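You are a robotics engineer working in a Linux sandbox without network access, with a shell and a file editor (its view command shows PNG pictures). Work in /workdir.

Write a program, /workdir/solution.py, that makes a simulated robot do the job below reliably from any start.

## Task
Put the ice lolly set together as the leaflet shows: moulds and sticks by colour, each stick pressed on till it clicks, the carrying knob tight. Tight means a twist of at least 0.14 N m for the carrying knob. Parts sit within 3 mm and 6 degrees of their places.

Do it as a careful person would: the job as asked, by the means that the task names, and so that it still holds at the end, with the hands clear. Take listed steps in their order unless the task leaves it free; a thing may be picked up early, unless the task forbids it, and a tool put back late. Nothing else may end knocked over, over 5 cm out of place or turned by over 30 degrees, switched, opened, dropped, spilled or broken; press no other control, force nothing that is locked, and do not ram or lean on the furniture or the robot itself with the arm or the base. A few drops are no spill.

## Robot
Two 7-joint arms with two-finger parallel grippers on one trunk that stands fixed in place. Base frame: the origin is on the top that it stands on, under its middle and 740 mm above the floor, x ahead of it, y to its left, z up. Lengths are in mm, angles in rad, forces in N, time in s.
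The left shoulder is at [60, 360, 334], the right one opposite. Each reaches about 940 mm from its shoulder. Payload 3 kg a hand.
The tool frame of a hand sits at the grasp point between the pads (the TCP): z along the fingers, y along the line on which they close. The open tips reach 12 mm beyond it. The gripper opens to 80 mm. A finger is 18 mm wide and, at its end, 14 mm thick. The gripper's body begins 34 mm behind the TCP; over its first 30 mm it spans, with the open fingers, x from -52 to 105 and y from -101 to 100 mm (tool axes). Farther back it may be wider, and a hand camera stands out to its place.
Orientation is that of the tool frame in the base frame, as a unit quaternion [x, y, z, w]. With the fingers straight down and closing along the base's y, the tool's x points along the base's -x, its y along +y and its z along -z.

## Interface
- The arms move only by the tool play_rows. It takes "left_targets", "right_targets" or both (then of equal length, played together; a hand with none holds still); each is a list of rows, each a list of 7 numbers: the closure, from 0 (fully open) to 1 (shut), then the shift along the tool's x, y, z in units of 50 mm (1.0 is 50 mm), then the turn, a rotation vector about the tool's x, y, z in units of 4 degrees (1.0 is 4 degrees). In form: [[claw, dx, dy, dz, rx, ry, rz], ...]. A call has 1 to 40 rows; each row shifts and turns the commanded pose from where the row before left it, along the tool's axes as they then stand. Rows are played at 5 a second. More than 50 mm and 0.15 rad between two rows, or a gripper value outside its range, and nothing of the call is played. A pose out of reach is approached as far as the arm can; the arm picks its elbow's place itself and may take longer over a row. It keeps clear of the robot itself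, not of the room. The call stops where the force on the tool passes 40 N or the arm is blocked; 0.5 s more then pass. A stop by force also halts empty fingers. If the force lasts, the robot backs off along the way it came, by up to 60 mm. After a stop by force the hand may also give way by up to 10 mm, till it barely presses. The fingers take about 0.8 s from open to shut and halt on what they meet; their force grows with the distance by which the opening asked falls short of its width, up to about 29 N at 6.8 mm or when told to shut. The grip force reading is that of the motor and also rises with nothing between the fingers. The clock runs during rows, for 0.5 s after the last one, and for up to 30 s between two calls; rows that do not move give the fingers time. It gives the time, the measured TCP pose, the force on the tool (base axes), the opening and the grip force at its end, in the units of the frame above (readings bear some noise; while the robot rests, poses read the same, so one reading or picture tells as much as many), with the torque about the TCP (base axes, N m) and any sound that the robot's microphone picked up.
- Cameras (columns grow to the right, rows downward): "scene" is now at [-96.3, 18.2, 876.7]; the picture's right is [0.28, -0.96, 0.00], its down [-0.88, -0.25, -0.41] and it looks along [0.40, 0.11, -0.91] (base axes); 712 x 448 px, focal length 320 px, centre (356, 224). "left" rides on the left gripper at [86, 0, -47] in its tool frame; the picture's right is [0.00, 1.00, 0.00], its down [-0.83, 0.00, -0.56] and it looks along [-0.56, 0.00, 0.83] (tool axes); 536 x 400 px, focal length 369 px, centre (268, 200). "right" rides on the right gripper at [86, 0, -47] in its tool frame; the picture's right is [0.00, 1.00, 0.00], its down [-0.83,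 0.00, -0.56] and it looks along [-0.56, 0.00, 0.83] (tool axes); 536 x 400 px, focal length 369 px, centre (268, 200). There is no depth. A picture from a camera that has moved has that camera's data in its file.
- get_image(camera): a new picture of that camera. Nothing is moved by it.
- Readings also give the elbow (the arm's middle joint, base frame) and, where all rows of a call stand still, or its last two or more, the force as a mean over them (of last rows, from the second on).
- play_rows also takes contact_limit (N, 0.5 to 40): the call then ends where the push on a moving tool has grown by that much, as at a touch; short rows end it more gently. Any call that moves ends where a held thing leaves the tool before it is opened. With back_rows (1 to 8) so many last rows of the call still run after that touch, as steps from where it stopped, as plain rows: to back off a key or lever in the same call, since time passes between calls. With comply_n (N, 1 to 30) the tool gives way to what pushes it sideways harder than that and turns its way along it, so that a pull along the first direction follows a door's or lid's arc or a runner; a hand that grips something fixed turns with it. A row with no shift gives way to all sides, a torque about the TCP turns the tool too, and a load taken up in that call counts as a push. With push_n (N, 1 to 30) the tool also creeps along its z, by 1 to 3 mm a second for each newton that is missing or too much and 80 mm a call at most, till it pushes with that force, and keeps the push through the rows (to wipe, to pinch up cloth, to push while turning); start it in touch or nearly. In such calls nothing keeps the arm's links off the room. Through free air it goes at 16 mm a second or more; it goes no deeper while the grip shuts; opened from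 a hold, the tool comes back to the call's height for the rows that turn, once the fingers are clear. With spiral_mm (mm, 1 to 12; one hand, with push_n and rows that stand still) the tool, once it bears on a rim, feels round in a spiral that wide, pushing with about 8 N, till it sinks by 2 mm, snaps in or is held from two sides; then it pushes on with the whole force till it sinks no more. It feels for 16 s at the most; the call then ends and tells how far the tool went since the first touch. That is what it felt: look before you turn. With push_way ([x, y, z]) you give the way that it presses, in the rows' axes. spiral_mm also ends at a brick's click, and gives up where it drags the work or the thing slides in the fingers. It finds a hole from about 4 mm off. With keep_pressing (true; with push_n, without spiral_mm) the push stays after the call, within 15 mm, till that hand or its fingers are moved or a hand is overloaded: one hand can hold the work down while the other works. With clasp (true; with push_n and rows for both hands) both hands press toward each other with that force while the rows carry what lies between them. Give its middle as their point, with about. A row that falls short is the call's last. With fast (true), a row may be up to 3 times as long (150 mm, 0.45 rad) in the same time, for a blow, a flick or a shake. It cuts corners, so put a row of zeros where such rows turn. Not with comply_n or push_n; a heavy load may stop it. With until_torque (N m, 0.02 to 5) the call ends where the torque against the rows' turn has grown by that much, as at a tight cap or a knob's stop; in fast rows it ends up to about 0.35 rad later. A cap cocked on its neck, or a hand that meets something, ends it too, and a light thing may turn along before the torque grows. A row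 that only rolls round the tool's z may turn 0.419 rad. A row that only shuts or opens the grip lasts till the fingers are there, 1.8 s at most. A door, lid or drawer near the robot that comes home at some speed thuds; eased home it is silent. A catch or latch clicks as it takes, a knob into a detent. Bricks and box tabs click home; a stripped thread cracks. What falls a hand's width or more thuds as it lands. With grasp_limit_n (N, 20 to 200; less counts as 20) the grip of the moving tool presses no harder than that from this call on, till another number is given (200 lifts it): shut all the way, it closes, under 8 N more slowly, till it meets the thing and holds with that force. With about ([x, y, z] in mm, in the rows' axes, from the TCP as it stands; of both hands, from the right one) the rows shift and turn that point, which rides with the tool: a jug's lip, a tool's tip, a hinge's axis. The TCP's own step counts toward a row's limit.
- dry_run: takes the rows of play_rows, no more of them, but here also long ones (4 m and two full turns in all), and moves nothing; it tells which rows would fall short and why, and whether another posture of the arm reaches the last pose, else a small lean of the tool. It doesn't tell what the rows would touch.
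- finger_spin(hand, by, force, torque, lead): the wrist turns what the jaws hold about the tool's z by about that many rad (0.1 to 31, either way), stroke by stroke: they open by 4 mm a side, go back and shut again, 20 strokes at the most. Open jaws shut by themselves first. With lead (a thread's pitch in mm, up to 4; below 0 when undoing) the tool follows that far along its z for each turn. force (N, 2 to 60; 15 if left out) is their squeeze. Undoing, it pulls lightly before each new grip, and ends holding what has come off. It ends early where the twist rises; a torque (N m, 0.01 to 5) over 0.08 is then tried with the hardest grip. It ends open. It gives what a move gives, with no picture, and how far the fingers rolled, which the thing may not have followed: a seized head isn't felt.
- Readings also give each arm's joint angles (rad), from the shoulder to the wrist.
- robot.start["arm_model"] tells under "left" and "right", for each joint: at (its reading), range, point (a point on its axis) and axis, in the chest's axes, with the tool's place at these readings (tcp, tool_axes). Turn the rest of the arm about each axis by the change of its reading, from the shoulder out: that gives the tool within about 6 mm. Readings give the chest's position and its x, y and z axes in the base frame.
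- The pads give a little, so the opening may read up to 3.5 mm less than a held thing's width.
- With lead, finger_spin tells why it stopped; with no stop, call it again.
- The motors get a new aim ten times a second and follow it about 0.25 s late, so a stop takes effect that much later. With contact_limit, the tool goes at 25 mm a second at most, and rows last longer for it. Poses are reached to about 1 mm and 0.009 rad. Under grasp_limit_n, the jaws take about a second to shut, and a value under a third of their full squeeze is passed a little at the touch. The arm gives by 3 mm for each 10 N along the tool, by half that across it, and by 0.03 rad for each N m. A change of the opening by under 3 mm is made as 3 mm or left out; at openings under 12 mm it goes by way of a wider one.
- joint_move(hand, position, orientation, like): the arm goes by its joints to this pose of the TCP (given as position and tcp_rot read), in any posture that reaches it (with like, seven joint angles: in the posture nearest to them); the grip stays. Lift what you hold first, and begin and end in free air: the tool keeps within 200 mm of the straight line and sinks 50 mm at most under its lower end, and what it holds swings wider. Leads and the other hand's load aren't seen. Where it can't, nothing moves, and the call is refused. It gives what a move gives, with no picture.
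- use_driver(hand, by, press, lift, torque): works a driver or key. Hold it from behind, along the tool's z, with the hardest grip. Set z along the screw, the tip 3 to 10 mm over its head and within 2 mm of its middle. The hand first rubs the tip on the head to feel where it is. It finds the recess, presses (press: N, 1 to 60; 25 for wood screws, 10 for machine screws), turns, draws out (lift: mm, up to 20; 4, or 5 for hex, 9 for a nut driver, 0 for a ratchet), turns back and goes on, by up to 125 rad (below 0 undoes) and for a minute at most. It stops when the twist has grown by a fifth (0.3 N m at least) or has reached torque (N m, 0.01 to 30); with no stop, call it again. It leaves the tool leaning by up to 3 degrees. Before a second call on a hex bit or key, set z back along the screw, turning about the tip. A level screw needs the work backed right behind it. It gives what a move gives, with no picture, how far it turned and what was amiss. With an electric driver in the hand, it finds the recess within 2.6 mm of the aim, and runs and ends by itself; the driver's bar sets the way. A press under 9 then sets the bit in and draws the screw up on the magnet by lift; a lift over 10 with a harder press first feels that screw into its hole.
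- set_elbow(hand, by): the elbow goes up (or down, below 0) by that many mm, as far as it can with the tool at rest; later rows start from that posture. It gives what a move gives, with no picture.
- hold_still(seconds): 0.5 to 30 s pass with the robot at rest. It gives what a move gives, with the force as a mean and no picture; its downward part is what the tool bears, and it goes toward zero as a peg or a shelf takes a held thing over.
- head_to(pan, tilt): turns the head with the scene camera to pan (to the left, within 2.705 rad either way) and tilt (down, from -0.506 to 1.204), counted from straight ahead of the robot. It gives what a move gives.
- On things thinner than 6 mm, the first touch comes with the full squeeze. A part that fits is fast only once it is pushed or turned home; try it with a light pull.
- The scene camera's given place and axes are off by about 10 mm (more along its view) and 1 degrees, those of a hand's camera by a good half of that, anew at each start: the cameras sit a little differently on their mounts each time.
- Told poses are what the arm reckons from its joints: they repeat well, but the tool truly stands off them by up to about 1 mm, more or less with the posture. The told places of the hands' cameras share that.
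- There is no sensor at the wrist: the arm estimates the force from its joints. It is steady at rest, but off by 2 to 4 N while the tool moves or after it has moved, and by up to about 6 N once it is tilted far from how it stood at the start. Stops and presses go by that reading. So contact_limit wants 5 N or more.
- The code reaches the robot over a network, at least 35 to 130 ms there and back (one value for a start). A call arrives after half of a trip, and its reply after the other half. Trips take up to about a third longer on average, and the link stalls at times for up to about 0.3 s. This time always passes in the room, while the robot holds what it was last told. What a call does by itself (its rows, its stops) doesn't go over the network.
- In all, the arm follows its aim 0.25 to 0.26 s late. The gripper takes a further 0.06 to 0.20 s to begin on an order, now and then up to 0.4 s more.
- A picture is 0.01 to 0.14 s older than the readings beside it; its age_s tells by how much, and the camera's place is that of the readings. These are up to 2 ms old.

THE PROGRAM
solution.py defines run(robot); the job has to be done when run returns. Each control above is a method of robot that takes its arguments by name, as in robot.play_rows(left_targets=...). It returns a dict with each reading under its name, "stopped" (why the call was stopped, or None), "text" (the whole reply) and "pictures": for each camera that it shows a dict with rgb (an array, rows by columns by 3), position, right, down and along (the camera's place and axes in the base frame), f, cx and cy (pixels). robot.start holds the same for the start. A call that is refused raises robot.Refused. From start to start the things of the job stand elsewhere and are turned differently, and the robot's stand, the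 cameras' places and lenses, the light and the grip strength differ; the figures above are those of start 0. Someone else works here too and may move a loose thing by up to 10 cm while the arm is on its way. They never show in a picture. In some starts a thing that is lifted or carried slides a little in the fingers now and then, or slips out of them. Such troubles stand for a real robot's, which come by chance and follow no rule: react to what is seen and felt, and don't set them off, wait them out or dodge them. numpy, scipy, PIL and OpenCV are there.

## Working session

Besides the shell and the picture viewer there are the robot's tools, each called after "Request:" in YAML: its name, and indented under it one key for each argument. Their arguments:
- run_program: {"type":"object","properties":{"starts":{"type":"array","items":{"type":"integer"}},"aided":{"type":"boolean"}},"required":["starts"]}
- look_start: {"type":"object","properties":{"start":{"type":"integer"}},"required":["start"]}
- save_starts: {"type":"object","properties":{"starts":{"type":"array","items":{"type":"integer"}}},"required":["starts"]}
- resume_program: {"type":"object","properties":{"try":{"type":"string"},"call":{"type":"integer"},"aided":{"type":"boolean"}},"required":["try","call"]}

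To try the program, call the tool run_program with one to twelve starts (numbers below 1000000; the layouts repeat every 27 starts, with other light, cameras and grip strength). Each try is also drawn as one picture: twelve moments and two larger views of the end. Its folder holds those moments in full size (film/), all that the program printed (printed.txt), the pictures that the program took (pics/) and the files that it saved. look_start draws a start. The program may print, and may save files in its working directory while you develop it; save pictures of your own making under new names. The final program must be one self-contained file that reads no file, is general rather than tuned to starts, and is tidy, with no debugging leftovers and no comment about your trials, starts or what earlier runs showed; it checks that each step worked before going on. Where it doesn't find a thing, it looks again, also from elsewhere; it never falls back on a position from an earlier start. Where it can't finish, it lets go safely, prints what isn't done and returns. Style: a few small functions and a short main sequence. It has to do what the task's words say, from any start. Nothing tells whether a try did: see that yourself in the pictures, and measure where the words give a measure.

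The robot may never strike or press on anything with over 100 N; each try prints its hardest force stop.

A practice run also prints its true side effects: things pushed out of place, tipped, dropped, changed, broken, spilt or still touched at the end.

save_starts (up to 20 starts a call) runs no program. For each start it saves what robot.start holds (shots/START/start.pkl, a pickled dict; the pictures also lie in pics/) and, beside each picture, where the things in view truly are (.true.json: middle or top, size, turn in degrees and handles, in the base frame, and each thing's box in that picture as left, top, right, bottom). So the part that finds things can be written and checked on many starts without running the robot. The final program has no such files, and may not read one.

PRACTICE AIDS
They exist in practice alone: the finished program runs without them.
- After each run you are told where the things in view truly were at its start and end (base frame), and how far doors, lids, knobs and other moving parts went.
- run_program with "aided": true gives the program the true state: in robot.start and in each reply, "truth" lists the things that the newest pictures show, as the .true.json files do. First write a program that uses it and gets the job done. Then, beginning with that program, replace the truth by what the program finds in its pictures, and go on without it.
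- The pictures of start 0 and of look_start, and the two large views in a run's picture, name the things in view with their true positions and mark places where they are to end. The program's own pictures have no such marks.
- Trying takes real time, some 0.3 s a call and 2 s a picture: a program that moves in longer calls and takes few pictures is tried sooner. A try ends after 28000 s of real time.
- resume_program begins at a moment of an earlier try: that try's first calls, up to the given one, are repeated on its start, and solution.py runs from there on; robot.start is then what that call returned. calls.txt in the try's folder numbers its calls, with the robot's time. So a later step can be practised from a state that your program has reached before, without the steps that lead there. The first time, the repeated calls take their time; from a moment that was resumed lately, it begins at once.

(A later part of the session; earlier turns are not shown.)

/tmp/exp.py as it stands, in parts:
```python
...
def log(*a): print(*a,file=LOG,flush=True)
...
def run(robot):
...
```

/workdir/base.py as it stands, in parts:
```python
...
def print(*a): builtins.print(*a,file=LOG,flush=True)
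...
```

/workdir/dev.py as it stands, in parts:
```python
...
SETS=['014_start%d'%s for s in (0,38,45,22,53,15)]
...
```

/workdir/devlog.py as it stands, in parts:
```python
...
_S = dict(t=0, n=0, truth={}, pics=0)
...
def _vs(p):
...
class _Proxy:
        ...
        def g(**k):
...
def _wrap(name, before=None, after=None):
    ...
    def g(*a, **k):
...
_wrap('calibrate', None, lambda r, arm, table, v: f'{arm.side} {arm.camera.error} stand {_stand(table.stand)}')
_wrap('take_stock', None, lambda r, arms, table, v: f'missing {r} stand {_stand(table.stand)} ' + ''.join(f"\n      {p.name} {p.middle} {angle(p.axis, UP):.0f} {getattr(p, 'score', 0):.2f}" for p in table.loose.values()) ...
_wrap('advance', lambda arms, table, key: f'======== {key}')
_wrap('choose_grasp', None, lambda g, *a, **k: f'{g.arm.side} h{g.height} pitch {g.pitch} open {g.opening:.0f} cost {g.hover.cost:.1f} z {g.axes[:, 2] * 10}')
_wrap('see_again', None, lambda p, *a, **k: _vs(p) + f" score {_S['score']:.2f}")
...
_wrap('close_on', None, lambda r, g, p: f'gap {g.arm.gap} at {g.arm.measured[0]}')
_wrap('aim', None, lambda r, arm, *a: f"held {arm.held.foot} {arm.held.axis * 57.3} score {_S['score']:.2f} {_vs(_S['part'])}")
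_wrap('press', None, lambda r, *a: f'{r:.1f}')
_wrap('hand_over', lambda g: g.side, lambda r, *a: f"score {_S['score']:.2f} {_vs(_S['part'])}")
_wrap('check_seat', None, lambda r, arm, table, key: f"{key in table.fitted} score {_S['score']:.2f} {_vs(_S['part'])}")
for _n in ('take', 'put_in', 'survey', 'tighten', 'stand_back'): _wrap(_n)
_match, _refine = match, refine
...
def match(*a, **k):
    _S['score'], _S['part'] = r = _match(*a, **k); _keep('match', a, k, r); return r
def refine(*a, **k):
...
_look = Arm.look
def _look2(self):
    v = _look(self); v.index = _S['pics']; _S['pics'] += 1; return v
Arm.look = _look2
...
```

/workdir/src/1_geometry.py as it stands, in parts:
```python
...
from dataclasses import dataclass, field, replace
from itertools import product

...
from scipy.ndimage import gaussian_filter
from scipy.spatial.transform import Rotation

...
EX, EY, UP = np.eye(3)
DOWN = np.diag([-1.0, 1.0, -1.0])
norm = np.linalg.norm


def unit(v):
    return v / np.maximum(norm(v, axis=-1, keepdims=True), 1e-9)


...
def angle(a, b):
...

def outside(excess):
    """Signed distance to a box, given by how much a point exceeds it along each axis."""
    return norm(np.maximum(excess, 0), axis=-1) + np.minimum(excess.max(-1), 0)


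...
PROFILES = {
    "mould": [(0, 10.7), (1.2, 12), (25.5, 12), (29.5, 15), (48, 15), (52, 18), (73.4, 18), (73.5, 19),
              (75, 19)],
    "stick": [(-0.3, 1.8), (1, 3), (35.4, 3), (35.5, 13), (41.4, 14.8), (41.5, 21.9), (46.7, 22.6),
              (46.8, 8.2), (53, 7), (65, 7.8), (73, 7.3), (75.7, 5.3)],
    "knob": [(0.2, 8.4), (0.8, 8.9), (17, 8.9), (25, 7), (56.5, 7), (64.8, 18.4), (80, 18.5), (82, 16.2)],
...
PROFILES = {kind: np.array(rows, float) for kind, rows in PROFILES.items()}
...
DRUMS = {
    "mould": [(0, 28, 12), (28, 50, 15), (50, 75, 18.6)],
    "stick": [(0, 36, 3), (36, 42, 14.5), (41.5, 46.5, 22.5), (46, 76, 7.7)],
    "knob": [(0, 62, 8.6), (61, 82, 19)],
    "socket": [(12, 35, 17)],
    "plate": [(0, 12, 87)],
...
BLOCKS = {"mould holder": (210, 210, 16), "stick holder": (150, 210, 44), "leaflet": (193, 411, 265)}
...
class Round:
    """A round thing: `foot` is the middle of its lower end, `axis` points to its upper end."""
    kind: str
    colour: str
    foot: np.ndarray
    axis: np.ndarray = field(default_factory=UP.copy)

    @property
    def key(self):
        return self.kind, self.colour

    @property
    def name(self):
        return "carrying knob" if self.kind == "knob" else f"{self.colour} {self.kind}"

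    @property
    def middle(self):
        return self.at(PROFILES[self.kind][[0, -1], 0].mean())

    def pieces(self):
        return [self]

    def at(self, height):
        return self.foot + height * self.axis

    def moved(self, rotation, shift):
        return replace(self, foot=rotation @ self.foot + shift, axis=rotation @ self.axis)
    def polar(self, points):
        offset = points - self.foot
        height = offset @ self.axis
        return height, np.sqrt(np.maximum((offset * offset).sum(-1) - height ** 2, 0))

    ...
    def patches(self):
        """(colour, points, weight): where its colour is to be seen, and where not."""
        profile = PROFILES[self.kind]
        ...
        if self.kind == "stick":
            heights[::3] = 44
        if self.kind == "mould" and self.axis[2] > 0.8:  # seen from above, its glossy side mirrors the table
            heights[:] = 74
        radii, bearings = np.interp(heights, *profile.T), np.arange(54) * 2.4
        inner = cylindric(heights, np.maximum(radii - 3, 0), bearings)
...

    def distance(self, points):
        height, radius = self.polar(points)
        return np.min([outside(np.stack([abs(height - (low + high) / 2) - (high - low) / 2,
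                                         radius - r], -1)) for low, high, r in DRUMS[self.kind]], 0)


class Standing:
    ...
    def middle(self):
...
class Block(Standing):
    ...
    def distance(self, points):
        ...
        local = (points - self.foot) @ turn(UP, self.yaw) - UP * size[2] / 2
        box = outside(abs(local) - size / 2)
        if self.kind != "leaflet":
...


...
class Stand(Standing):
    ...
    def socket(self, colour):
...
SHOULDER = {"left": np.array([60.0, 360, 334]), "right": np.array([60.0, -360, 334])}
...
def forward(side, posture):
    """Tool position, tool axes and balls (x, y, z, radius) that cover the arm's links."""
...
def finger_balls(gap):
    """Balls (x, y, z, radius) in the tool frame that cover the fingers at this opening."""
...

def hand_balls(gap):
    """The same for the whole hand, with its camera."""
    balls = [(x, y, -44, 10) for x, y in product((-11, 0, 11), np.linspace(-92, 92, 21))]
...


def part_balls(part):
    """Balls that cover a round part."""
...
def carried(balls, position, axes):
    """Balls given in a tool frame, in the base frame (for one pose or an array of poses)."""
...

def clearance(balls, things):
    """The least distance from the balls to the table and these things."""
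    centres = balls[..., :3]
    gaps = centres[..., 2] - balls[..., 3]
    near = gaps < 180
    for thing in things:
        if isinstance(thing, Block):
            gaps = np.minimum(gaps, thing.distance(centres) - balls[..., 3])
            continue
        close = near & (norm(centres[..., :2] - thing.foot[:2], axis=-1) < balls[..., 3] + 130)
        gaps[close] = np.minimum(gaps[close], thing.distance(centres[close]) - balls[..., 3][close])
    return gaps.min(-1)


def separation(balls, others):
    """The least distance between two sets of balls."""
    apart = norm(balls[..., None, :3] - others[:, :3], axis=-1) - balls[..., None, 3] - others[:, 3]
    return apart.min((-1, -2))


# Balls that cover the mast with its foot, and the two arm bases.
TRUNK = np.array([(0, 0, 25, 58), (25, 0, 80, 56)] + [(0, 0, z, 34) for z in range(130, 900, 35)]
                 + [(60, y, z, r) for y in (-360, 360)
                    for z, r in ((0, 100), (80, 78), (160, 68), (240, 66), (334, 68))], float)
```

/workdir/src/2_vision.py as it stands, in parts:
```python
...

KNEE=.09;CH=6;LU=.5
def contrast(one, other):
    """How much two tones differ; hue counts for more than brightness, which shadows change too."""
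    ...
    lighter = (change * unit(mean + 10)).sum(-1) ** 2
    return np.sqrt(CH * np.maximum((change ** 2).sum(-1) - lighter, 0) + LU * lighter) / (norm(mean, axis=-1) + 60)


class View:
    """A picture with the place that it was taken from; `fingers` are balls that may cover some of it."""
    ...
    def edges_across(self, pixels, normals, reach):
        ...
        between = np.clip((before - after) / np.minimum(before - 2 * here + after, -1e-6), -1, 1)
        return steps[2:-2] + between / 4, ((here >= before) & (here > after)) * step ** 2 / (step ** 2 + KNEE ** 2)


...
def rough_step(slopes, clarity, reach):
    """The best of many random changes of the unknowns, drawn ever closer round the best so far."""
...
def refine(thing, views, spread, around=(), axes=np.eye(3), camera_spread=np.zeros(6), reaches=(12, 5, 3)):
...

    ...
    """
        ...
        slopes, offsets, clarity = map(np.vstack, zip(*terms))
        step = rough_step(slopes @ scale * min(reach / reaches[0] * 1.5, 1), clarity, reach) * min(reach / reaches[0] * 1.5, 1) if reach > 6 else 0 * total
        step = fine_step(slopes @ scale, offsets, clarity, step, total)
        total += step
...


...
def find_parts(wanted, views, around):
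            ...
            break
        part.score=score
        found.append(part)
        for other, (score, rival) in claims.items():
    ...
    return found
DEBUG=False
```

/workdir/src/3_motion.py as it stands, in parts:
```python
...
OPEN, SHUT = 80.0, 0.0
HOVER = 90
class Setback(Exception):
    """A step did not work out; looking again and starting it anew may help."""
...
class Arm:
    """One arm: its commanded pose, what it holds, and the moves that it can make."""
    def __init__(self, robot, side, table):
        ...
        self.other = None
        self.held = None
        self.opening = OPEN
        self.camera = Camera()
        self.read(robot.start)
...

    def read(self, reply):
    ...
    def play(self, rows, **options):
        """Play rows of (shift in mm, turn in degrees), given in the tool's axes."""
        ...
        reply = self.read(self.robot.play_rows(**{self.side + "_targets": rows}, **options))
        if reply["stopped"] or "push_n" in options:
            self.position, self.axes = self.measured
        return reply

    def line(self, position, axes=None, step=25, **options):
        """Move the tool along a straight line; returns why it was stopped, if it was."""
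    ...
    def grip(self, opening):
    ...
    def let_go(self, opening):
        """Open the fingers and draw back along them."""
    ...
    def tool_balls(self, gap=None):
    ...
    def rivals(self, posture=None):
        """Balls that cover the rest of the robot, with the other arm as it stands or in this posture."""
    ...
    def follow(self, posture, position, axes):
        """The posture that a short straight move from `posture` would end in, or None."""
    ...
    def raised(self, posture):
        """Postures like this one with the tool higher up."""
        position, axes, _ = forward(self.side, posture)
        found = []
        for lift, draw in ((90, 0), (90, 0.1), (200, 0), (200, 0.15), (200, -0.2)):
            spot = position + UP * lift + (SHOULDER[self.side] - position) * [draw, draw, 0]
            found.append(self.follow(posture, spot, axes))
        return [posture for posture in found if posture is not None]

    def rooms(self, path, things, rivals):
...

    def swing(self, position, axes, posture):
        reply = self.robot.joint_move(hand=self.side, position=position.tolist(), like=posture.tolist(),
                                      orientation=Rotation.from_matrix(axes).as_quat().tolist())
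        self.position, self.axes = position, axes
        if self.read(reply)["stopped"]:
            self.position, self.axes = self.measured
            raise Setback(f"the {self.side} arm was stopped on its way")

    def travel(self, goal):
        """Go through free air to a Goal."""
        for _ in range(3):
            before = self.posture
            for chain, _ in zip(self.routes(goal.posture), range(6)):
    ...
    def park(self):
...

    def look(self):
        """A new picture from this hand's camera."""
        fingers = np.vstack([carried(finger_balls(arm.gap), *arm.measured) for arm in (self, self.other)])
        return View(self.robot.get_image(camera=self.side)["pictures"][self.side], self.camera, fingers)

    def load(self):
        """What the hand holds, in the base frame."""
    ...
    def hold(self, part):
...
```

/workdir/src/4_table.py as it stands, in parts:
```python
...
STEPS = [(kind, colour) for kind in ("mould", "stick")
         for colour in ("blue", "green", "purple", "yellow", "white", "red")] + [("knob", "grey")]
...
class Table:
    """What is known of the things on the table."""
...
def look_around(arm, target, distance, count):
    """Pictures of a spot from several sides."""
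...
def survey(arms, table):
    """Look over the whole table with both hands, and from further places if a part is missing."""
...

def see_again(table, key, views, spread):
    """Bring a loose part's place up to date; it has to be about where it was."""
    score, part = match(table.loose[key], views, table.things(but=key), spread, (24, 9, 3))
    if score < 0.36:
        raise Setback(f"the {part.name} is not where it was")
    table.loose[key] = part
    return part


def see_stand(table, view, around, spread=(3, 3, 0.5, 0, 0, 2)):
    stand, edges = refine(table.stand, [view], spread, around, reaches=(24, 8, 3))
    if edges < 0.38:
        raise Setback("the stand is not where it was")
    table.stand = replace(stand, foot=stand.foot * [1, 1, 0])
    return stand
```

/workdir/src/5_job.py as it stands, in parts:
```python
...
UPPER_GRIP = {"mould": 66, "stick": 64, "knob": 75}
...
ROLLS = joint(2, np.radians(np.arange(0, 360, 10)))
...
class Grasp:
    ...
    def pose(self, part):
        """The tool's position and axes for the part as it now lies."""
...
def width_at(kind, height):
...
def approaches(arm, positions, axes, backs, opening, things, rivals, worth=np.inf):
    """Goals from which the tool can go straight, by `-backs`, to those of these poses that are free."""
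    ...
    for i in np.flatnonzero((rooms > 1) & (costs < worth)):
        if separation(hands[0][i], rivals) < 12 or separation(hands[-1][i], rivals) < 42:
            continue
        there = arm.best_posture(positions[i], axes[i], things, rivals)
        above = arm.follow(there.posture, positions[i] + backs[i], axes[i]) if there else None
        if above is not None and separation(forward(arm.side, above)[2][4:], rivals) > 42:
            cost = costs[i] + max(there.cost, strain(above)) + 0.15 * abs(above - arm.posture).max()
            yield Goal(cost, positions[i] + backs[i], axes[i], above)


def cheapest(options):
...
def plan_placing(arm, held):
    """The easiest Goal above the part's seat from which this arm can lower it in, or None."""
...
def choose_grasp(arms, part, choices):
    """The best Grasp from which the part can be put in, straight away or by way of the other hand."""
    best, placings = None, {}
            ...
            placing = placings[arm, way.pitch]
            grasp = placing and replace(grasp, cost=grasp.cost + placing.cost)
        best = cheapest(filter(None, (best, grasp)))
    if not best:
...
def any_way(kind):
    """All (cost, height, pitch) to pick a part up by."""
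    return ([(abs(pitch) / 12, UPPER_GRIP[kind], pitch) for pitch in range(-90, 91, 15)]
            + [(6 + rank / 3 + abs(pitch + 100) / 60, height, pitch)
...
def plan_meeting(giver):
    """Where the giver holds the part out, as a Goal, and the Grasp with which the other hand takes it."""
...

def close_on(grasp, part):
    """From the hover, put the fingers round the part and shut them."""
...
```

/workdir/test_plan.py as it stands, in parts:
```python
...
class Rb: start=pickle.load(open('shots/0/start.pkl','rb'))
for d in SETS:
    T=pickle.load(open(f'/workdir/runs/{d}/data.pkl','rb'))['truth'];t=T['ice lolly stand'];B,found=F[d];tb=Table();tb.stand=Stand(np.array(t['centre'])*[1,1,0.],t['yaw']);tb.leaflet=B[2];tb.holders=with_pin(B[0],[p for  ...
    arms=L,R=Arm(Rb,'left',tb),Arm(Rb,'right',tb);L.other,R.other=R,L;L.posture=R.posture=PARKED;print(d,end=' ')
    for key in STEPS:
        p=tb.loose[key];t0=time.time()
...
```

```bash
cd /workdir; head -6 runs/017_start19/log.txt; python - <<'E'
import re
L=open('/workdir/runs/017_start19/log.txt').read().split('\n')
for i in range(0,len(L)-2,3):
    print(L[i],L[i+1][:150].strip(),'|',L[i+2].replace('(','').replace(')','').replace(', ',' ')[7:])
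E
```

```text
(330, -360, 200) 180 0 15 
   left hand would fall short: row 21, 22, 23, 24, 25, 26, 27, 28, 29, 30, 31, 32, 33, 34, 35, 36, 37, 38, 39, 40 (row 21: the arm would meet the robot's body; short by 5.0 mm and 0.0 rad; no clear posture reaches the last pose from here) 
   sep [(15, 49), (18, 33), (21, 17), (24, 0), (27, -18), (30, -36), (33, -54), (36, -70), (39, -81)]
(330, -360, 200) 180 0 70 
   left hand would fall short: row 21, 22, 23, 24, 25, 26, 27, 28, 29, 30, 31, 32, 33, 34, 35, 36, 37, 38, 39, 40 (row 21: the arm would meet the robot's body; short by 5.0 mm and 0.0 rad; no clear posture reaches the last pose from here) 
   sep [(15, 61), (18, 44), (21, 27), (24, 11), (27, -7), (30, -24), (33, -41), (36, -57), (39, -65)]
(330, -360, 200) 180 0 15  left hand would fall short: row 21, 22, 23, 24, 25, 26, 27, 28, 29, 30, 31, 32, 33, 34, 35, 36, 37, 38, 39, 40 (row 21: the arm would meet the robo | [15 49 18 33 21 17 24 0 27 -18 30 -36 33 -54 36 -70 39 -81]
(330, -360, 200) 180 0 70  left hand would fall short: row 21, 22, 23, 24, 25, 26, 27, 28, 29, 30, 31, 32, 33, 34, 35, 36, 37, 38, 39, 40 (row 21: the arm would meet the robo | [15 61 18 44 21 27 24 11 27 -7 30 -24 33 -41 36 -57 39 -65]
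(330, -360, 200) 180 0 130  left hand would fall short: row 24, 25, 26, 27, 28, 29, 30, 31, 32, 33, 34, 35, 36, 37, 38, 39, 40 (row 24: the arm would meet the other arm; short | [15 66 18 48 21 31 24 14 27 -3 30 -20 33 -35 36 -47 39 -61]
(330, -360, 200) 180 0 200  left hand would fall short: row 25, 26, 27, 28, 29, 30, 31, 32, 33, 34, 35, 36, 37, 38, 39, 40 (row 25: the arm would meet the other arm; short by | [15 66 18 49 21 31 24 13 27 -4 30 -22 33 -38 36 -55 39 -73]
(330, -360, 200) 0 0 15  left hand would fall short: row 12, 13, 14, 15, 16, 17, 18, 19, 20, 21, 22, 23, 24, 25, 26, 27, 28, 29, 30, 31, 32, 33, 34, 35, 36, 37, 38, 39, 40 | [15 -9 18 -27 21 -44 24 -62 27 -80 30 -95 33 -89 36 -82 39 -73]
(330, -360, 200) 0 0 70  left hand would fall short: row 12, 13, 14, 15, 16, 17, 18, 19, 20, 21, 22, 23, 24, 25, 26, 27, 28, 29, 30, 31, 32, 33, 34, 35, 36, 37, 38, 39, 40 | [15 2 18 -14 21 -29 24 -42 27 -54 30 -61 33 -59 36 -64 39 -73]
(330, -360, 200) 0 0 130  left hand would fall short: row 17, 18, 19, 20, 21, 22, 23, 24, 25, 26, 27, 28, 29, 30, 31, 32, 33, 34, 35, 36, 37, 38, 39, 40 (row 17: the arm wou | [15 5 18 -12 21 -29 24 -45 27 -59 30 -67 33 -64 36 -53 39 -61]
(330, -360, 200) 0 0 200  left hand would fall short: row 19, 20, 21, 22, 23, 24, 25, 26, 27, 28, 29, 30, 31, 32, 33, 34, 35, 36, 37, 38, 39, 40 (row 19: the arm would meet | [15 5 18 -13 21 -31 24 -48 27 -63 30 -74 33 -71 36 -57 39 -73]
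(330, -360, 200) 90 0 15  left hand would fall short: row 13, 14, 15, 16, 17, 18, 19, 20, 21, 22, 23, 24, 25, 26, 27, 28, 29, 30, 31, 32, 33, 34, 35, 36, 37, 38, 39, 40 (row | [15 1 18 -14 21 -29 24 -46 27 -63 30 -76 33 -80 36 -81 39 -82]
(330, -360, 200) 90 0 70  left hand would fall short: row 13, 14, 15, 16, 17, 18, 19, 20, 21, 22, 23, 24, 25, 26, 27, 28, 29, 30, 31, 32, 33, 34, 35, 36, 37, 38, 39, 40 (row | [15 12 18 -5 21 -21 24 -36 27 -52 30 -65 33 -65 36 -66 39 -66]
(330, -360, 200) 90 0 130  left hand would fall short: row 19, 20, 21, 22, 23, 24, 25, 26, 27, 28, 29, 30, 31, 32, 33, 34, 35, 36, 37, 38, 39, 40 (row 19: the arm would meet | [15 17 18 -1 21 -18 24 -36 27 -52 30 -63 33 -65 36 -66 39 -63]
(330, -360, 200) 90 0 200  left hand would fall short: row 18, 19, 20, 21, 22, 23, 24, 25, 26, 27, 28, 29, 30, 31, 32, 33, 34, 35, 36, 37, 38, 39, 40 (row 18: the arm would m | [15 18 18 0 21 -18 24 -36 27 -54 30 -70 33 -84 36 -86 39 -73]
(330, -360, 200) 180 20 15  left hand would fall short: row 14, 15, 16, 17, 18, 19, 20, 21, 22, 23, 24, 25, 26, 27, 28, 29, 30, 31, 32, 33, 34, 35, 36, 37, 38, 39, 40 (row 14: | [15 24 18 6 21 -12 24 -30 27 -48 30 -65 33 -82 36 -97 39 -100]
(330, -360, 200) 180 20 70  left hand would fall short: row 12, 13, 14, 15, 16, 17, 18, 19, 20, 21, 22, 23, 24, 25, 26, 27, 28, 29, 30, 31, 32, 33, 34, 35, 36, 37, 38, 39, 40 | [15 29 18 12 21 -5 24 -21 27 -37 30 -51 33 -64 36 -73 39 -74]
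(330, -360, 200) 180 20 130  left hand would fall short: row 13, 14, 15, 16, 17, 18, 19, 20, 21, 22, 23, 24, 25, 26, 27, 28, 29, 30, 31, 32, 33, 34, 35, 36, 37, 38, 39, 40 (row | [15 27 18 9 21 -9 24 -26 27 -43 30 -60 33 -76 36 -88 39 -91]
(330, -360, 200) 180 20 200  left hand would fall short: row 13, 14, 15, 16, 17, 18, 19, 20, 21, 22, 23, 24, 25, 26, 27, 28, 29, 30, 31, 32, 33, 34, 35, 36, 37, 38, 39, 40 (row | [15 22 18 5 21 -13 24 -31 27 -49 30 -67 33 -85 36 -103 39 -109]
(330, 0, 200) 180 0 15  every row is in reach | [15 110 18 92 21 74 24 56 27 39 30 21 33 3 36 -15 39 -32]
(330, 0, 200) 180 0 70  every row is in reach | [15 116 18 99 21 82 24 65 27 48 30 32 33 17 36 3 39 -9]
(330, 0, 200) 180 0 130  every row is in reach | [15 140 18 125 21 110 24 96 27 83 30 67 33 49 36 32 39 14]
(330, 0, 200) 180 0 200  every row is in reach | [15 157 18 139 21 121 24 103 27 85 30 67 33 49 36 32 39 14]
(330, 0, 200) 0 0 15  left hand would fall short: row 33, 34, 35, 36, 37, 38, 39, 40 (row 33: the arm would meet the robot's body; short by 5.0 mm and 0.0 rad; no clear | [15 48 18 30 21 12 24 -6 27 -23 30 -41 33 -59 36 -73 39 -66]
(330, 0, 200) 0 0 70  left hand would fall short: row 37, 38, 39, 40 (row 37: the arm would meet the robot's body; short by 6.0 mm and 0.0 rad; no clear posture reaches | [15 56 18 39 21 23 24 7 27 -7 30 -20 33 -30 36 -35 39 -49]
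(330, 0, 200) 0 0 130  left hand would fall short: row 39, 40 (row 39: the arm would meet the robot's body; short by 5.0 mm and 0.0 rad; no clear posture reaches the last | [15 86 18 73 21 60 24 42 27 24 30 6 33 -11 36 -28 39 -43]
(330, 0, 200) 0 0 200  every row is in reach | [15 96 18 78 21 60 24 42 27 24 30 6 33 -11 36 -28 39 -43]
```

```bash
cd /workdir
cat > /tmp/e.py <<'E'
import cProfile,pstats
src=open('/workdir/test_plan.py').read().replace('for d in SETS:',"for d in ['014_start15']:").replace('for key in STEPS:','for key in STEPS[:4]:')
cProfile.run(compile(src,'t','exec'),'/tmp/p')
pstats.Stats('/tmp/p').sort_stats('cumtime').print_stats(22)
E
python /tmp/e.py | cut -c1-150 | grep -v '^$' | tail -24
```

```text
   List reduced from 2238 to 22 due to restriction <22>
   ncalls  tottime  percall  cumtime  percall filename:lineno(function)
    411/1    0.011    0.000   37.198   37.198 {built-in method builtins.exec}
        1    0.003    0.003   37.198   37.198 t:1(<module>)
        4    0.004    0.001   36.029    9.007 5_job:88(choose_grasp)
    11177    0.011    0.000   35.545    0.003 {built-in method builtins.min}
      421    0.001    0.000   35.545    0.084 5_job:66(cheapest)
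      903    0.104    0.000   35.533    0.039 5_job:51(approaches)
      240    0.016    0.000   31.399    0.131 5_job:70(plan_grasp)
     2655    3.315    0.001   17.893    0.007 1_geometry:379(clearance)
   502352   13.437    0.000   13.437    0.000 {method 'reduce' of 'numpy.ufunc' objects}
     9989    5.464    0.001   13.022    0.001 1_geometry:393(separation)
     1910    0.109    0.000    9.238    0.005 3_motion:98(best_posture)
    56499    0.807    0.000    8.474    0.000 1_geometry:176(distance)
   145602    0.802    0.000    6.744    0.000 1_geometry:39(outside)
       19    0.001    0.000    4.260    0.224 5_job:80(plan_placing)
   146324    0.074    0.000    3.642    0.000 {method 'max' of 'numpy.ndarray' objects}
     3656    1.444    0.000    3.059    0.001 1_geometry:308(postures)
     7965    0.760    0.000    2.816    0.000 1_geometry:228(distance)
     1746    0.070    0.000    1.767    0.001 3_motion:111(follow)
    56499    0.677    0.000    1.235    0.000 1_geometry:133(polar)
    495/5    0.005    0.000    1.078    0.216 <frozen importlib._bootstrap>:1349(_find_and_load)
```

```bash
cd /workdir; python - <<'E'
import re,glob
s=open('src/1_geometry.py').read()
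s=s.replace('''norm = np.linalg.norm


def unit(v):
    return v / np.maximum(norm(v, axis=-1, keepdims=True), 1e-9)
''','''

def norm(v):
    return np.sqrt(np.einsum("...i,...i", v, v))


def unit(v):
    return v / np.maximum(norm(v), 1e-9)[..., None]
''')
s=s.replace('''def outside(excess):
    """Signed distance to a box, given by how much a point exceeds it along each axis."""
    return norm(np.maximum(excess, 0), axis=-1) + np.minimum(excess.max(-1), 0)
''','''def outside(*excess):
    """Signed distance to a box, given by how much a point exceeds it along each axis."""
    return np.sqrt((np.maximum(excess, 0) ** 2).sum(0)) + np.minimum(np.max(excess, 0), 0)
''')
s=s.replace('''        return np.min([outside(np.stack([abs(height - (low + high) / 2) - (high - low) / 2,
                                         radius - r], -1)) for low, high, r in DRUMS[self.kind]], 0)
''','''        return np.min([outside(np.maximum(low - height, height - high), radius - size)
                       for low, high, size in DRUMS[self.kind]], 0)
''')
s=s.replace("box = outside(abs(local) - size / 2)","box = outside(*np.moveaxis(abs(local) - size / 2, -1, 0))")
s=s.replace("(offset * offset).sum(-1) - height ** 2","norm(offset) ** 2 - height ** 2")
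a=s.index("def clearance(");
s=s[:a]+'''def clearance(balls, things):
    """The least distance from the balls to the table and these things, told up to 40."""
    centres, radii = balls[..., :3].reshape(-1, 3), balls[..., 3].ravel()
    gaps = np.minimum(centres[:, 2] - radii, 40)
    lowest = centres[:, 2] - radii - 40
    for thing in things:
        near = np.flatnonzero(lowest < thing.top)
        near = near[norm(centres[near, :2] - thing.middle[:2]) < thing.span + radii[near] + 40]
        if len(near):
            gaps[near] = np.minimum(gaps[near], thing.distance(centres[near]) - radii[near])
    return gaps.reshape(balls.shape[:-1]).min(-1)


def separation(balls, others):
    """The least distance between two sets of balls."""
    apart = (cdist(balls[..., :3].reshape(-1, 3), others[:, :3]) - others[:, 3]).min(1)
    return (apart.reshape(balls.shape[:-1]) - balls[..., 3]).min(-1)


# Balls that cover the mast with its foot, and the two arm bases.
TRUNK = np.array([(0, 0, 25, 58), (25, 0, 80, 56)] + [(0, 0, z, 34) for z in range(130, 900, 35)]
                 + [(60, y, z, 100) for y in (-360, 360) for z in (0, 55, 110)]
                 + [(60, y, z, 70) for y in (-360, 360) for z in (190, 240, 290, 334)], float)
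'''
s=s.replace("from scipy.spatial.transform","from scipy.spatial.distance import cdist\nfrom scipy.spatial.transform")
s=s.replace('''    def pieces(self):
        return [self]

    def at(self''','''    @property
    def span(self):
        return 87 if self.kind == "plate" else 23 + 40 * norm(self.axis[:2])

    @property
    def top(self):
        return self.middle[2] + 48

    def pieces(self):
        return [self]

    def at(self''')
s=s.replace("return self.at(PROFILES[self.kind][[0, -1], 0].mean())","return self.at((PROFILES[self.kind][0, 0] + PROFILES[self.kind][-1, 0]) / 2)")
s=s.replace('''    def pieces(self):
        return [self]

    def face(''','''    @property
    def span(self):
        return np.hypot(*BLOCKS[self.kind][:2]) / 2

    @property
    def top(self):
        return BLOCKS[self.kind][2]

    def pieces(self):
        return [self]

    def face(''')
s=s.replace('''def hand_balls(gap):''','''@cache
def hand_balls(gap):''').replace("from itertools import product","from functools import cache\nfrom itertools import product")
open('src/1_geometry.py','w').write(s)
for f in glob.glob('src/*.py')+['dev.py']:
    s=open(f).read()
    s2=re.sub(r", axis=(-1|1)\)",")",s)
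    open(f,'w').write(s2)
E
grep -n "axis=" src/*.py | grep -v "axis=rot\|axis=axis"; python /tmp/e.py | cut -c1-150 | grep -v '^$' | tail -20 | head -14
```

```text
src/1_geometry.py:97:    normals = unit(np.diff(profile, axis=0)) @ [[0, 1], [-1, 0]]
        4    0.004    0.001    8.346    2.087 5_job:88(choose_grasp)
    11176    0.027    0.000    8.092    0.001 {built-in method builtins.min}
      420    0.001    0.000    8.092    0.019 5_job:66(cheapest)
      825    0.043    0.000    8.065    0.010 5_job:51(approaches)
      240    0.011    0.000    7.272    0.030 5_job:70(plan_grasp)
     2343    1.996    0.001    4.416    0.002 1_geometry:401(clearance)
     1561    0.042    0.000    2.544    0.002 3_motion:98(best_posture)
     3001    0.725    0.000    1.573    0.001 1_geometry:329(postures)
     8574    0.226    0.000    1.142    0.000 1_geometry:414(separation)
   115793    0.363    0.000    1.081    0.000 1_geometry:21(norm)
     1440    0.043    0.000    0.977    0.001 3_motion:111(follow)
       18    0.001    0.000    0.914    0.051 5_job:80(plan_placing)
     8574    0.715    0.000    0.715    0.000 {built-in method scipy.spatial._distance_pybind.cdist_euclidean}
```

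```bash
cd /workdir; python - <<'E'
s=open('src/1_geometry.py').read()
s=s.replace('''        if self.kind == "mould" and self.axis[2] > 0.8:  # seen from above, its glossy side mirrors the table
            heights[:] = 74
''','''        if self.kind == "mould" and self.axis[2] > 0.8 and self.foot[2] < 30:
            heights[:] = 74  # seen from above, its glossy side mirrors the table
''')
open('src/1_geometry.py','w').write(s)

s=open('src/2_vision.py').read()
s=s.replace("KNEE=.09;CH=6;LU=.5\n","").replace("CH * np","6 * np").replace("LU * lighter","lighter / 2").replace("KNEE ** 2","0.008").replace("DEBUG=False\n","").replace("        part.score=score\n","")
import re
s=re.sub(r"            if DEBUG: print.*\n","",s)
s=s.replace('''        step = rough_step(slopes @ scale * min(reach / reaches[0] * 1.5, 1), clarity, reach) * min(reach / reaches[0] * 1.5, 1) if reach > 6 else 0 * total
''','''        boldness = min(1.5 * reach / reaches[0], 1)
        step = boldness * rough_step(boldness * slopes @ scale, clarity, reach) if reach > 6 else np.zeros(12)
''')
open('src/2_vision.py','w').write(s)

s=open('src/3_motion.py').read()
s=s.replace('''        position, axes, _ = forward(self.side, posture)
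        found = []
        for lift, draw in ((90, 0), (90, 0.1), (200, 0), (200, 0.15), (200, -0.2)):
            spot = position + UP * lift + (SHOULDER[self.side] - position) * [draw, draw, 0]
            found.append(self.follow(posture, spot, axes))
        return [posture for posture in found if posture is not None]
''','''        position, axes, _ = forward(self.side, posture)
        inward = unit((SHOULDER[self.side] - position) * [1, 1, 0])
        shifts = 90 * UP, 70 * EX + 40 * UP, 70 * inward + 90 * UP, 70 * EX + 170 * UP, 170 * UP - 80 * inward
        found = (self.follow(posture, position + shift, axes) for shift in shifts)
        return [posture for posture in found if posture is not None]
''')
s=s.replace('''    def swing(self, position, axes, posture):
        reply = self.robot.joint_move(hand=self.side, position=position.tolist(), like=posture.tolist(),
                                      orientation=Rotation.from_matrix(axes).as_quat().tolist())
        self.position, self.axes = position, axes
        if self.read(reply)["stopped"]:
            self.position, self.axes = self.measured
            raise Setback(f"the {self.side} arm was stopped on its way")
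''','''    def swing(self, position, axes, posture):
        """One leg of a route: straight if it is a mere short shift, else by the joints."""
        if norm(position - self.position) < 130 and abs(axes - self.axes).max() < 0.05 and abs(posture - self.posture).max() < 0.8:
            stopped = self.line(position, axes)
        else:
            stopped = self.read(self.robot.joint_move(
                hand=self.side, position=position.tolist(), like=posture.tolist(),
                orientation=Rotation.from_matrix(axes).as_quat().tolist()))["stopped"]
            self.position, self.axes = self.measured if stopped else (position, axes)
        if stopped:
            raise Setback(f"the {self.side} arm was stopped on its way")
''')
s=s.replace('''        if reply["stopped"] or "push_n" in options:
''','''        if reply["stopped"] or "push_n" in options or norm(self.position - self.measured[0]) > 5:
''')
s=s.replace("        self.held = None\n        self.opening = OPEN\n","        self.held, self.tries = None, 0\n        self.opening = OPEN\n")
s=s.replace('''    def look(self):
        """A new picture from this hand's camera."""
        fingers = np.vstack([carried(finger_balls(arm.gap), *arm.measured) for arm in (self, self.other)])
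        return View(self.robot.get_image(camera=self.side)["pictures"][self.side], self.camera, fingers)
''','''    def look(self, past_load=True):
        """A new picture from this hand's camera, with the fingers and what they hold masked out."""
        cover = [carried(finger_balls(arm.gap), *arm.measured) for arm in (self, self.other)]
        cover += [part_balls(self.load())] if self.held and past_load else []
        return View(self.robot.get_image(camera=self.side)["pictures"][self.side], self.camera, np.vstack(cover))
''')
open('src/3_motion.py','w').write(s)

s=open('src/4_table.py').read()
a=s.index("def see_again(");
s=s[:a]+'''def see_again(table, key, views, spread):
    """Bring a loose part's place up to date; it has to be about where it was."""
    around = table.things(but=key)
    score, part = match(table.loose[key], views, around, spread, (24, 9, 3))
    if angle(part.axis, UP) < 5:
        upright = replace(part, foot=part.middle - UP * norm(part.middle - part.foot), axis=UP)
        plumb_score, upright = match(upright, views, around, (*spread[:3], 0, 0, 0), (9, 3))
        score, part = (plumb_score, upright) if plumb_score > score - 0.04 else (score, part)
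    if score < 0.36:
        raise Setback(f"the {part.name} is not where it was")
    table.loose[key] = part
    return part


def see_stand(table, views, around=()):
    """Bring the stand's place up to date; it has to be about where it was."""
    stand, edges = refine(table.stand, views, (3, 3, 0.5, 0, 0, 2), around, reaches=(24, 8, 3))
    if edges < 0.38:
        raise Setback("the stand is not where it was")
    table.stand = replace(stand, foot=stand.foot * [1, 1, 0])
    return stand


def see_held(arm, view):
    """Bring the held part's place in the hand up to date; it may have slid."""
    fits = [match(arm.load(), [view], arm.table.things(), spread, reaches, arm.measured[1])
            for spread, reaches in (((1, 0.4, 0.4, 0.7, 1.5, 0.7), (12, 7, 3)), ((4, 0.6, 5, 1, 8, 1), (40, 12, 3)))]
    score, part = fits[int(fits[1][0] > fits[0][0] + 0.07)]
    if score < 0.2:
        raise Setback(f"the {part.name} is not as it should be in the hand")
    arm.hold(part)
    return part
'''
open('src/4_table.py','w').write(s)

s=open('src/5_job.py').read()
s=s.replace("separation(hands[0][i], rivals) < 12 or separation(hands[-1][i], rivals) < 42:\n            continue","(apart := min(separation(hands[0][i], rivals), separation(hands[-1][i], rivals))) < 5:\n            continue")
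s=s.replace("separation(forward(arm.side, above)[2][4:], rivals) > 42:","separation(forward(arm.side, above)[2][4:], rivals) > 35:")
s=s.replace("cost = costs[i] + max(","cost = costs[i] + 12 / apart + max(")
s=s.replace("            grasp = placing and replace(grasp, cost=grasp.cost + placing.cost)\n","            grasp.cost += placing.cost if placing else 14\n")
s=s.replace('''"""The best Grasp from which the part can be put in, straight away or by way of the other hand."""''','''"""The best Grasp: one to put the part in from, else to hand it over, else just to lay it down elsewhere."""''')
s=s.replace("for pitch in range(-90, 91, 15)]","for pitch in range(-135, 136, 15)]")
a=s.index("def close_on(")
s=s[:a]+'''# For each kind, the height of its foot where it meets the rim of its seat, and where it comes to rest unforced.
RIM_HEIGHT = {"mould": 35, "stick": 87.5, "knob": 64}
REST_HEIGHT = {"mould": 12.3, "stick": 49, "knob": 58}


def close_on(grasp, part):
    """From the hover, put the fingers round the part and shut them."""
    arm = grasp.arm
    position, axes = grasp.pose(part)
    arm.line(position - 35 * axes[:, 2], axes)
    arm.line(position, step=6, contact_limit=11)
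    if norm(arm.position - position) > 4:
        raise Setback(f"the fingers did not get as far as the {part.name}")
    if abs(arm.grip(SHUT) - width_at(part.kind, grasp.height)) > 4.5:
        arm.grip(grasp.opening)
        raise Setback(f"the fingers missed the {part.name}")
    arm.hold(part)
    axis = unit(arm.held.axis * [1, 0, 1])
    arm.held = replace(part, foot=arm.held.at(grasp.height) * [1, 0, 1] - grasp.height * axis, axis=axis)
    arm.tries = 0


def take(arms, table, key, choices):
    """Grip a loose part; returns the arm that has it."""
    part, views = table.loose[key], []
    if angle(part.axis, UP) > 8:
        arm = min(arms, key=lambda arm: abs(norm((part.middle - SHOULDER[arm.side])[:2]) - 520))
        views = look_around(arm, part.middle, 200, 2)
        part = see_again(table, key, views, (3, 3, 3, 6, 6, 6))
    grasp = choose_grasp(arms, part, choices)
    arm = grasp.arm
    arm.other.park()
    arm.grip(grasp.opening)
    arm.travel(grasp.hover)
    part = see_again(table, key, [arm.look()], (1.5, 1.5, 0.5, 2, 2, 2) if views else (2, 2, 1.2, 3, 3, 3))
    close_on(grasp, part)
    del table.loose[key]
    return arm


def hand_over(giver):
    """Pass the part to the other hand, which takes it by its upper end; returns that arm."""
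    offer, grasp = plan_meeting(giver)
    taker = grasp.arm
    taker.park()
    giver.travel(offer)
    taker.grip(grasp.opening)
    taker.travel(grasp.hover)
    views = [taker.look(), giver.look(past_load=False)]
    score, part = match(giver.load(), views, [], (2, 2, 2, 5, 5, 5), (36, 12, 3))
    if score < 0.25:
        raise Setback(f"the {part.name} is not as it should be in the {giver.side} hand")
    close_on(grasp, part)
    giver.let_go(giver.gap + 22)
    giver.park()
    return taker


def set_down(arm, table):
    """Lay the held part on the roomiest spot of the table that the arm can get at."""
    things, balls, axes = table.things(), arm.tool_balls(), ROLLS @ DOWN
    spots = np.array(list(product(range(270, 451, 30), range(-480, 481, 30), [0.0])))
    rooms = np.min([thing.distance(spots + 10 * UP) for thing in things], 0)
    arm.other.park()
    for spot in spots[np.argsort(norm(spots - arm.position) / 20 - np.minimum(rooms, 110))[:40]]:
        spot = np.tile(spot + UP * ((balls[:, 2] + balls[:, 3]).max() + 2), (len(axes), 1))
        goal = cheapest(approaches(arm, spot, axes, -HOVER * axes[:, :, 2], arm.gap + 20, things, arm.rivals()))
        if goal:
            arm.travel(goal)
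            arm.line(spot[0] + 15 * UP)
            arm.line(spot[0] - 2 * UP, step=3, contact_limit=8)
            return arm.let_go(arm.gap + 20)
    raise Setback(f"there is no room to lay the {arm.held.name} down")


def aim(arm, table, height):
    """Look at the held part and the stand, and bring the part's foot over its seat at this height."""
    view = arm.look(past_load=False)
    part = see_held(arm, view)
    stand = see_stand(table, [view], [part])
    upright = Rotation.from_rotvec(np.cross(part.axis, UP)).as_matrix() @ arm.measured[1]
    arm.line(stand.socket(part.colour) + UP * height - upright @ arm.held.foot, upright, step=20)


def press(arm, force, rows=8, **options):
    """Push the held part straight down; tells whether it has got well past the rim of its seat."""
    arm.play([np.zeros(6)] * rows, push_n=force, push_way=(-UP @ arm.axes).tolist(), **options)
    kind, give = arm.held.kind, 0.3 * force
    return arm.load().foot[2] + give < (RIM_HEIGHT[kind] + 2 * REST_HEIGHT[kind]) / 3 + 1


def put_in(arm, table, goal):
    """Carry the held part to its seat and lower it in, feeling for the seat if it catches on the rim."""
    kind = arm.held.kind
    arm.other.park()
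    arm.travel(goal)
    aim(arm, table, RIM_HEIGHT[kind] + 14)
    aim(arm, table, RIM_HEIGHT[kind] + 5)
    arm.line(arm.position - UP * (RIM_HEIGHT[kind] + 3 - REST_HEIGHT[kind]), step=5, contact_limit=9)
    if not press(arm, 8) and not press(arm, 9, spiral_mm=3):
        raise Setback(f"the {arm.held.name} did not go in")


def click_on(arm, table):
    """Press the held stick on, harder and harder, till it clicks."""
    for force in (14, 20, 26):
        if arm.held.key not in table.done_up:
            press(arm, force)


def tighten(arm, table):
    """Screw the gripped knob down until the twist has risen."""
    key, arm.held = arm.held.key, None
    for _ in range(6):
        reply = arm.read(arm.robot.finger_spin(hand=arm.side, by=14, force=15, torque=0.25, lead=1.25))
        arm.position, arm.axes = arm.measured
        if reply["stopped"]:
            break
    if "twist" in (reply["stopped"] or ""):
        table.done_up.add(key)


def is_started(part, table):
    """Whether a part stands in its own seat, though perhaps not all the way down."""
    off = part.foot - table.stand.seat(*part.key).foot
    return norm(off[:2]) < 4 and off[2] < 12 and angle(part.axis, UP) < 8


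def check_seat(table, key, views):
    """Count a part as fitted if the pictures show it home in its seat, and as loose if it stands higher."""
    table.stand = replace(table.stand, fitted=tuple(other for other in table.fitted if other != key))
    seat = see_stand(table, views, [table.stand.seat(*key)]).seat(*key)
    score, part = match(seat, views, table.things(), (0.4, 0.4, 5, 0.8, 0.8, 0), (24, 9, 3))
    if score < 0.33:
        table.done_up.discard(key)
        raise Setback(f"the {part.name} is not in its place")
    if (part.foot - seat.foot)[2] < 2.5 and (part.kind == "mould" or key in table.done_up):
        table.stand = replace(table.stand, fitted=table.fitted + (key,))
    else:
        table.done_up.discard(key)
        table.loose[key] = part


def start_part(arms, table, key):
    """Fetch a part, unless it is in a hand already, and put it in its seat; returns the arm that holds it."""
    arm = next((arm for arm in arms if arm.held), None)
    if not arm:
        arm = take(arms, table, key, any_way(key[0]))
        arm.line(arm.position + UP * 110)
    arm.tries += 1
    if arm.tries < 3 and arm.held.polar(np.zeros(3))[0] < 52:
        arm = hand_over(arm)
    goal = plan_placing(arm, arm.held) if arm.tries < 3 else None
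    if not goal:
        set_down(arm, table)
        raise Setback(f"the {table.stand.seat(*key).name} was laid down to be taken anew")
    put_in(arm, table, goal)
    return arm


def advance(arms, table, key):
    """Take one part a stage further: from where it lies into its seat, or from there home."""
    if key not in table.loose and not any(arm.held for arm in arms):
        raise Setback(f"the {table.stand.seat(*key).name} is nowhere to be seen")
    kind, started = key[0], key in table.loose and is_started(table.loose[key], table)
    if not started:
        arm = start_part(arms, table, key)
    else:
        pitches = (0,) if kind == "knob" else (0, 15, -15, 30, -30)
        arm = take(arms, table, key, [(abs(pitch) / 12, UPPER_GRIP[kind], pitch) for pitch in pitches])
    if kind == "stick":
        click_on(arm, table)
    if started and kind == "knob":
        tighten(arm, table)
    elif started:
        press(arm, 20)
        table.done_up.add(key)
    arm.let_go(width_at(kind, UPPER_GRIP[kind]) + 14)
    check_seat(table, key, [arm.look()])


def stand_back(arms):
    """Bring hands that are down among the things, or at each other, into free air."""
    for arm in sorted(arms, key=lambda arm: bool(arm.held)):
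        if not arm.held and (arm.position[2] < 150 or norm(arm.position - arm.other.position) < 100):
            arm.let_go(min(arm.gap + 12, OPEN))
        elif arm.position[2] < 220:
            arm.line(arm.position + UP * 110)


def assemble(arms, table):
    """Do whatever is left of the job, in the leaflet's order, and look the finished set over."""
    stand_back(arms)
    survey(arms, table)
    for key in STEPS:
        for _ in range(4):
            if key not in table.fitted:
                advance(arms, table, key)
        if key not in table.fitted:
            raise Setback(f"the {table.stand.seat(*key).name} will not go home")
    arm = min(arms, key=lambda arm: arm.position[2])
    views = look_around(arm, table.stand.foot + UP * 90, 230, 3)
    for key in STEPS[6:]:
        check_seat(table, key, views)
    if table.loose:
        raise Setback("not all parts are home")


def clear_away(arms, table):
    """Lay down what is still held and take both hands out of the way."""
    stand_back(arms)
    for arm in arms:
        if arm.held:
            set_down(arm, table)
    for arm in sorted(arms, key=lambda arm: arm.position[2]):
        arm.park()


def attempt(step, arms, table):
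    """Run a step; tells whether it went through, and prints why if it did not."""
    try:
        step(arms, table)
    except (Setback, arms[0].robot.Refused) as setback:
        print(f"setback: {setback}")
        return False
    return True


def run(robot):
    table = Table()
    arms = left, right = Arm(robot, "left", table), Arm(robot, "right", table)
    left.other, right.other = right, left
    for arm in arms:
        arm.line(np.append(arm.position[:2], 470), step=40)
    done = any(attempt(assemble, arms, table) for _ in range(ATTEMPTS))
    any(attempt(clear_away, arms, table) for _ in range(3))
    left_over = [" ".join(key[::-1]) for key in STEPS if key not in table.fitted]
    print("the set is put together" if done else f"not done: {', '.join(left_over) or 'the last look-over'}")
ATTEMPTS=4
'''
open('src/5_job.py','w').write(s)

s=open('devlog.py').read()
s=s.replace("def _look2(self):\n    v = _look(self)","def _look2(self, **k):\n    v = _look(self, **k)")
s=s.replace(""" {getattr(p, 'score', 0):.2f}" for p in table.loose.values()))""","""" for p in table.loose.values() if _VERBOSE or angle(p.axis, UP) > 8))""")
s=s.replace("""_wrap('aim', None, lambda r, arm, *a: f"held {arm.held.foot} {arm.held.axis * 57.3} score {_S['score']:.2f} {_vs(_S['part'])}")""","""_wrap('see_held', None, lambda r, arm, *a: f"held {arm.held.foot} {arm.held.axis * 57.3} scores {_S['last']:.2f} {_S['score']:.2f} {_vs(r)}")""")
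s=s.replace("_wrap('press', None, lambda r, *a: f'{r:.1f}')","_wrap('press', None, lambda r, arm, *a, **k: f'{r} foot z {arm.load().foot[2]:.1f}')")
s=s.replace("lambda r, arm, table, key: f\"{key in","lambda r, table, key, v: f\"{key in")
s=s.replace("    _S['score'], _S['part'] = r","    _S['last'] = _S.get('score'); _S['score'], _S['part'] = r")
s=s.replace("'tighten', 'stand_back')","'tighten', 'stand_back', 'start_part', 'set_down', 'assemble', 'clear_away')").replace("open {g.opening:.0f} cost {g.hover.cost:.1f} z {g.axes[:, 2] * 10}","d{g.depth} open {g.opening:.0f} cost {g.cost:.1f} z {g.hover.axes[:, 2] * 10}")
open('devlog.py','w').write(s)
E
./build.sh devlog.py
```

```text
(no output)
```

Request:
run_program:
  starts: [3,1]
  aided: true

```text
start 3: the program ran to its end; ended at 621 s after 290 calls; force stops 0; side effects: none; picture: runs/018_start3/film.png
truly, at the start (base frame, mm): ice lolly stand middle [252.0, 35.0, 32.0], turned -179.0 degrees; red lolly mould middle [348.0, 293.0, 42.0], turned -95.0 degrees; yellow lolly mould middle [274.0, 369.0, 42.0], turned -95.0 degrees; green lolly mould middle [263.0, 230.0, 42.0], turned -95.0 degrees; blue lolly mould middle [343.0, 223.0, 42.0], turned -95.0 degrees; purple lolly mould middle [354.0, 363.0, 42.0], turned -95.0 degrees; white lolly mould middle [269.0, 300.0, 42.0], turned -95.0 degrees; red lolly stick middle [266.0, -256.0, 46.0], turned -104.0 degrees; yellow lolly stick middle [379.0, -140.0, 46.0], turned -104.0 degrees; green lolly stick middle [284.0, -189.0, 46.0], turned -104.0 degrees; blue lolly stick middle [301.0, -121.0, 46.0], turned -104.0 degrees; purple lolly stick middle [361.0, -208.0, 46.0], turned -104.0 degrees; white lolly stick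 middle [344.0, -276.0, 46.0], turned -104.0 degrees; carrying knob middle [418.0, 287.0, 57.0], turned -95.0 degrees; bread crumbs canister middle [800.0, -100.0, 285.0], turned 19.0 degrees; ice lolly set leaflet middle [565.0, 60.0, 133.0], turned -90.0 degrees
truly, at the end (base frame, mm): ice lolly stand middle [253.0, 35.0, 32.0], turned 177.0 degrees; red lolly mould middle [225.0, 91.0, 50.0], turned -28.0 degrees; yellow lolly mould middle [191.0, 38.0, 50.0], turned -38.0 degrees; green lolly mould middle [219.0, -17.0, 50.0], turned -69.0 degrees; blue lolly mould middle [281.0, -20.0, 50.0], turned -68.0 degrees; purple lolly mould middle [315.0, 32.0, 50.0], turned -128.0 degrees; white lolly mould middle [287.0, 87.0, 50.0], turned -148.0 degrees; red lolly stick middle [225.0, 91.0, 83.0], turned 12.0 degrees; yellow lolly stick middle [191.0, 38.0, 83.0], turned -138.0 degrees; green lolly stick middle [219.0, -17.0, 83.0], turned -71.0 degrees; blue lolly stick middle [281.0, -20.0, 83.0], turned -77.0 degrees; purple lolly stick middle [315.0, 32.0, 83.0], turned -118.0 degrees; white lolly stick middle [287.0, 87.0, 83.0], turned -147.0 degrees; carrying knob middle [253.0, 35.0, 91.0], turned -58.0 degrees
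the set is put together

start 1: the program ran to its end; ended at 768 s after 353 calls; force stops 0; side effects: none; picture: runs/018_start1/film.png
truly, at the start (base frame, mm): ice lolly stand middle [358.0, 39.0, 32.0], turned -165.0 degrees; red lolly mould middle [406.0, 310.0, 42.0], turned -89.0 degrees; yellow lolly mould middle [326.0, 380.0, 42.0], turned -89.0 degrees; green lolly mould middle [327.0, 240.0, 42.0], turned -89.0 degrees; blue lolly mould middle [407.0, 240.0, 42.0], turned -89.0 degrees; purple lolly mould middle [406.0, 380.0, 42.0], turned -89.0 degrees; white lolly mould middle [326.0, 310.0, 42.0], turned -89.0 degrees; red lolly stick middle [364.0, -259.0, 46.0], turned -94.0 degrees; yellow lolly stick middle [452.0, -124.0, 46.0], turned -94.0 degrees; green lolly stick middle [368.0, -189.0, 46.0], turned -94.0 degrees; blue lolly stick middle [373.0, -119.0, 46.0], turned -94.0 degrees; purple lolly stick middle [448.0, -194.0, 46.0], turned -94.0 degrees; white lolly stick middle [444.0, -264.0, 46.0], turned -94.0 degrees; carrying knob middle [476.0, 344.0, 31.0], turned 151.0 degrees; mould holder middle [401.0, 310.0, 15.0], turned -89.0 degrees; ice lolly set leaflet middle [615.0, 60.0, 133.0], turned -90.0 degrees
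truly, at the end (base frame, mm): ice lolly stand middle [357.0, 41.0, 32.0], turned -167.0 degrees; red lolly mould middle [316.0, 87.0, 50.0], turned -81.0 degrees; yellow lolly mould middle [297.0, 28.0, 50.0], turned -174.0 degrees; green lolly mould middle [339.0, -18.0, 50.0], turned -177.0 degrees; blue lolly mould middle [400.0, -5.0, 50.0], turned -91.0 degrees; purple lolly mould middle [418.0, 55.0, 50.0], turned -160.0 degrees; white lolly mould middle [377.0, 100.0, 50.0], turned -130.0 degrees; red lolly stick middle [316.0, 87.0, 83.0], turned -85.0 degrees; yellow lolly stick middle [297.0, 28.0, 83.0], turned -75.0 degrees; green lolly stick middle [339.0, -18.0, 83.0], turned -105.0 degrees; blue lolly stick middle [400.0, -5.0, 83.0], turned -95.0 degrees; purple lolly stick middle [418.0, 55.0, 83.0], turned -99.0 degrees; white lolly stick middle [377.0, 100.0, 83.0], turned -95.0 degrees; carrying knob middle [357.0, 41.0, 91.0], turned -11.0 degrees
setback: the yellow mould slipped out of the fingers
setback: the fingers did not get as far as the carrying knob
the set is put together
```

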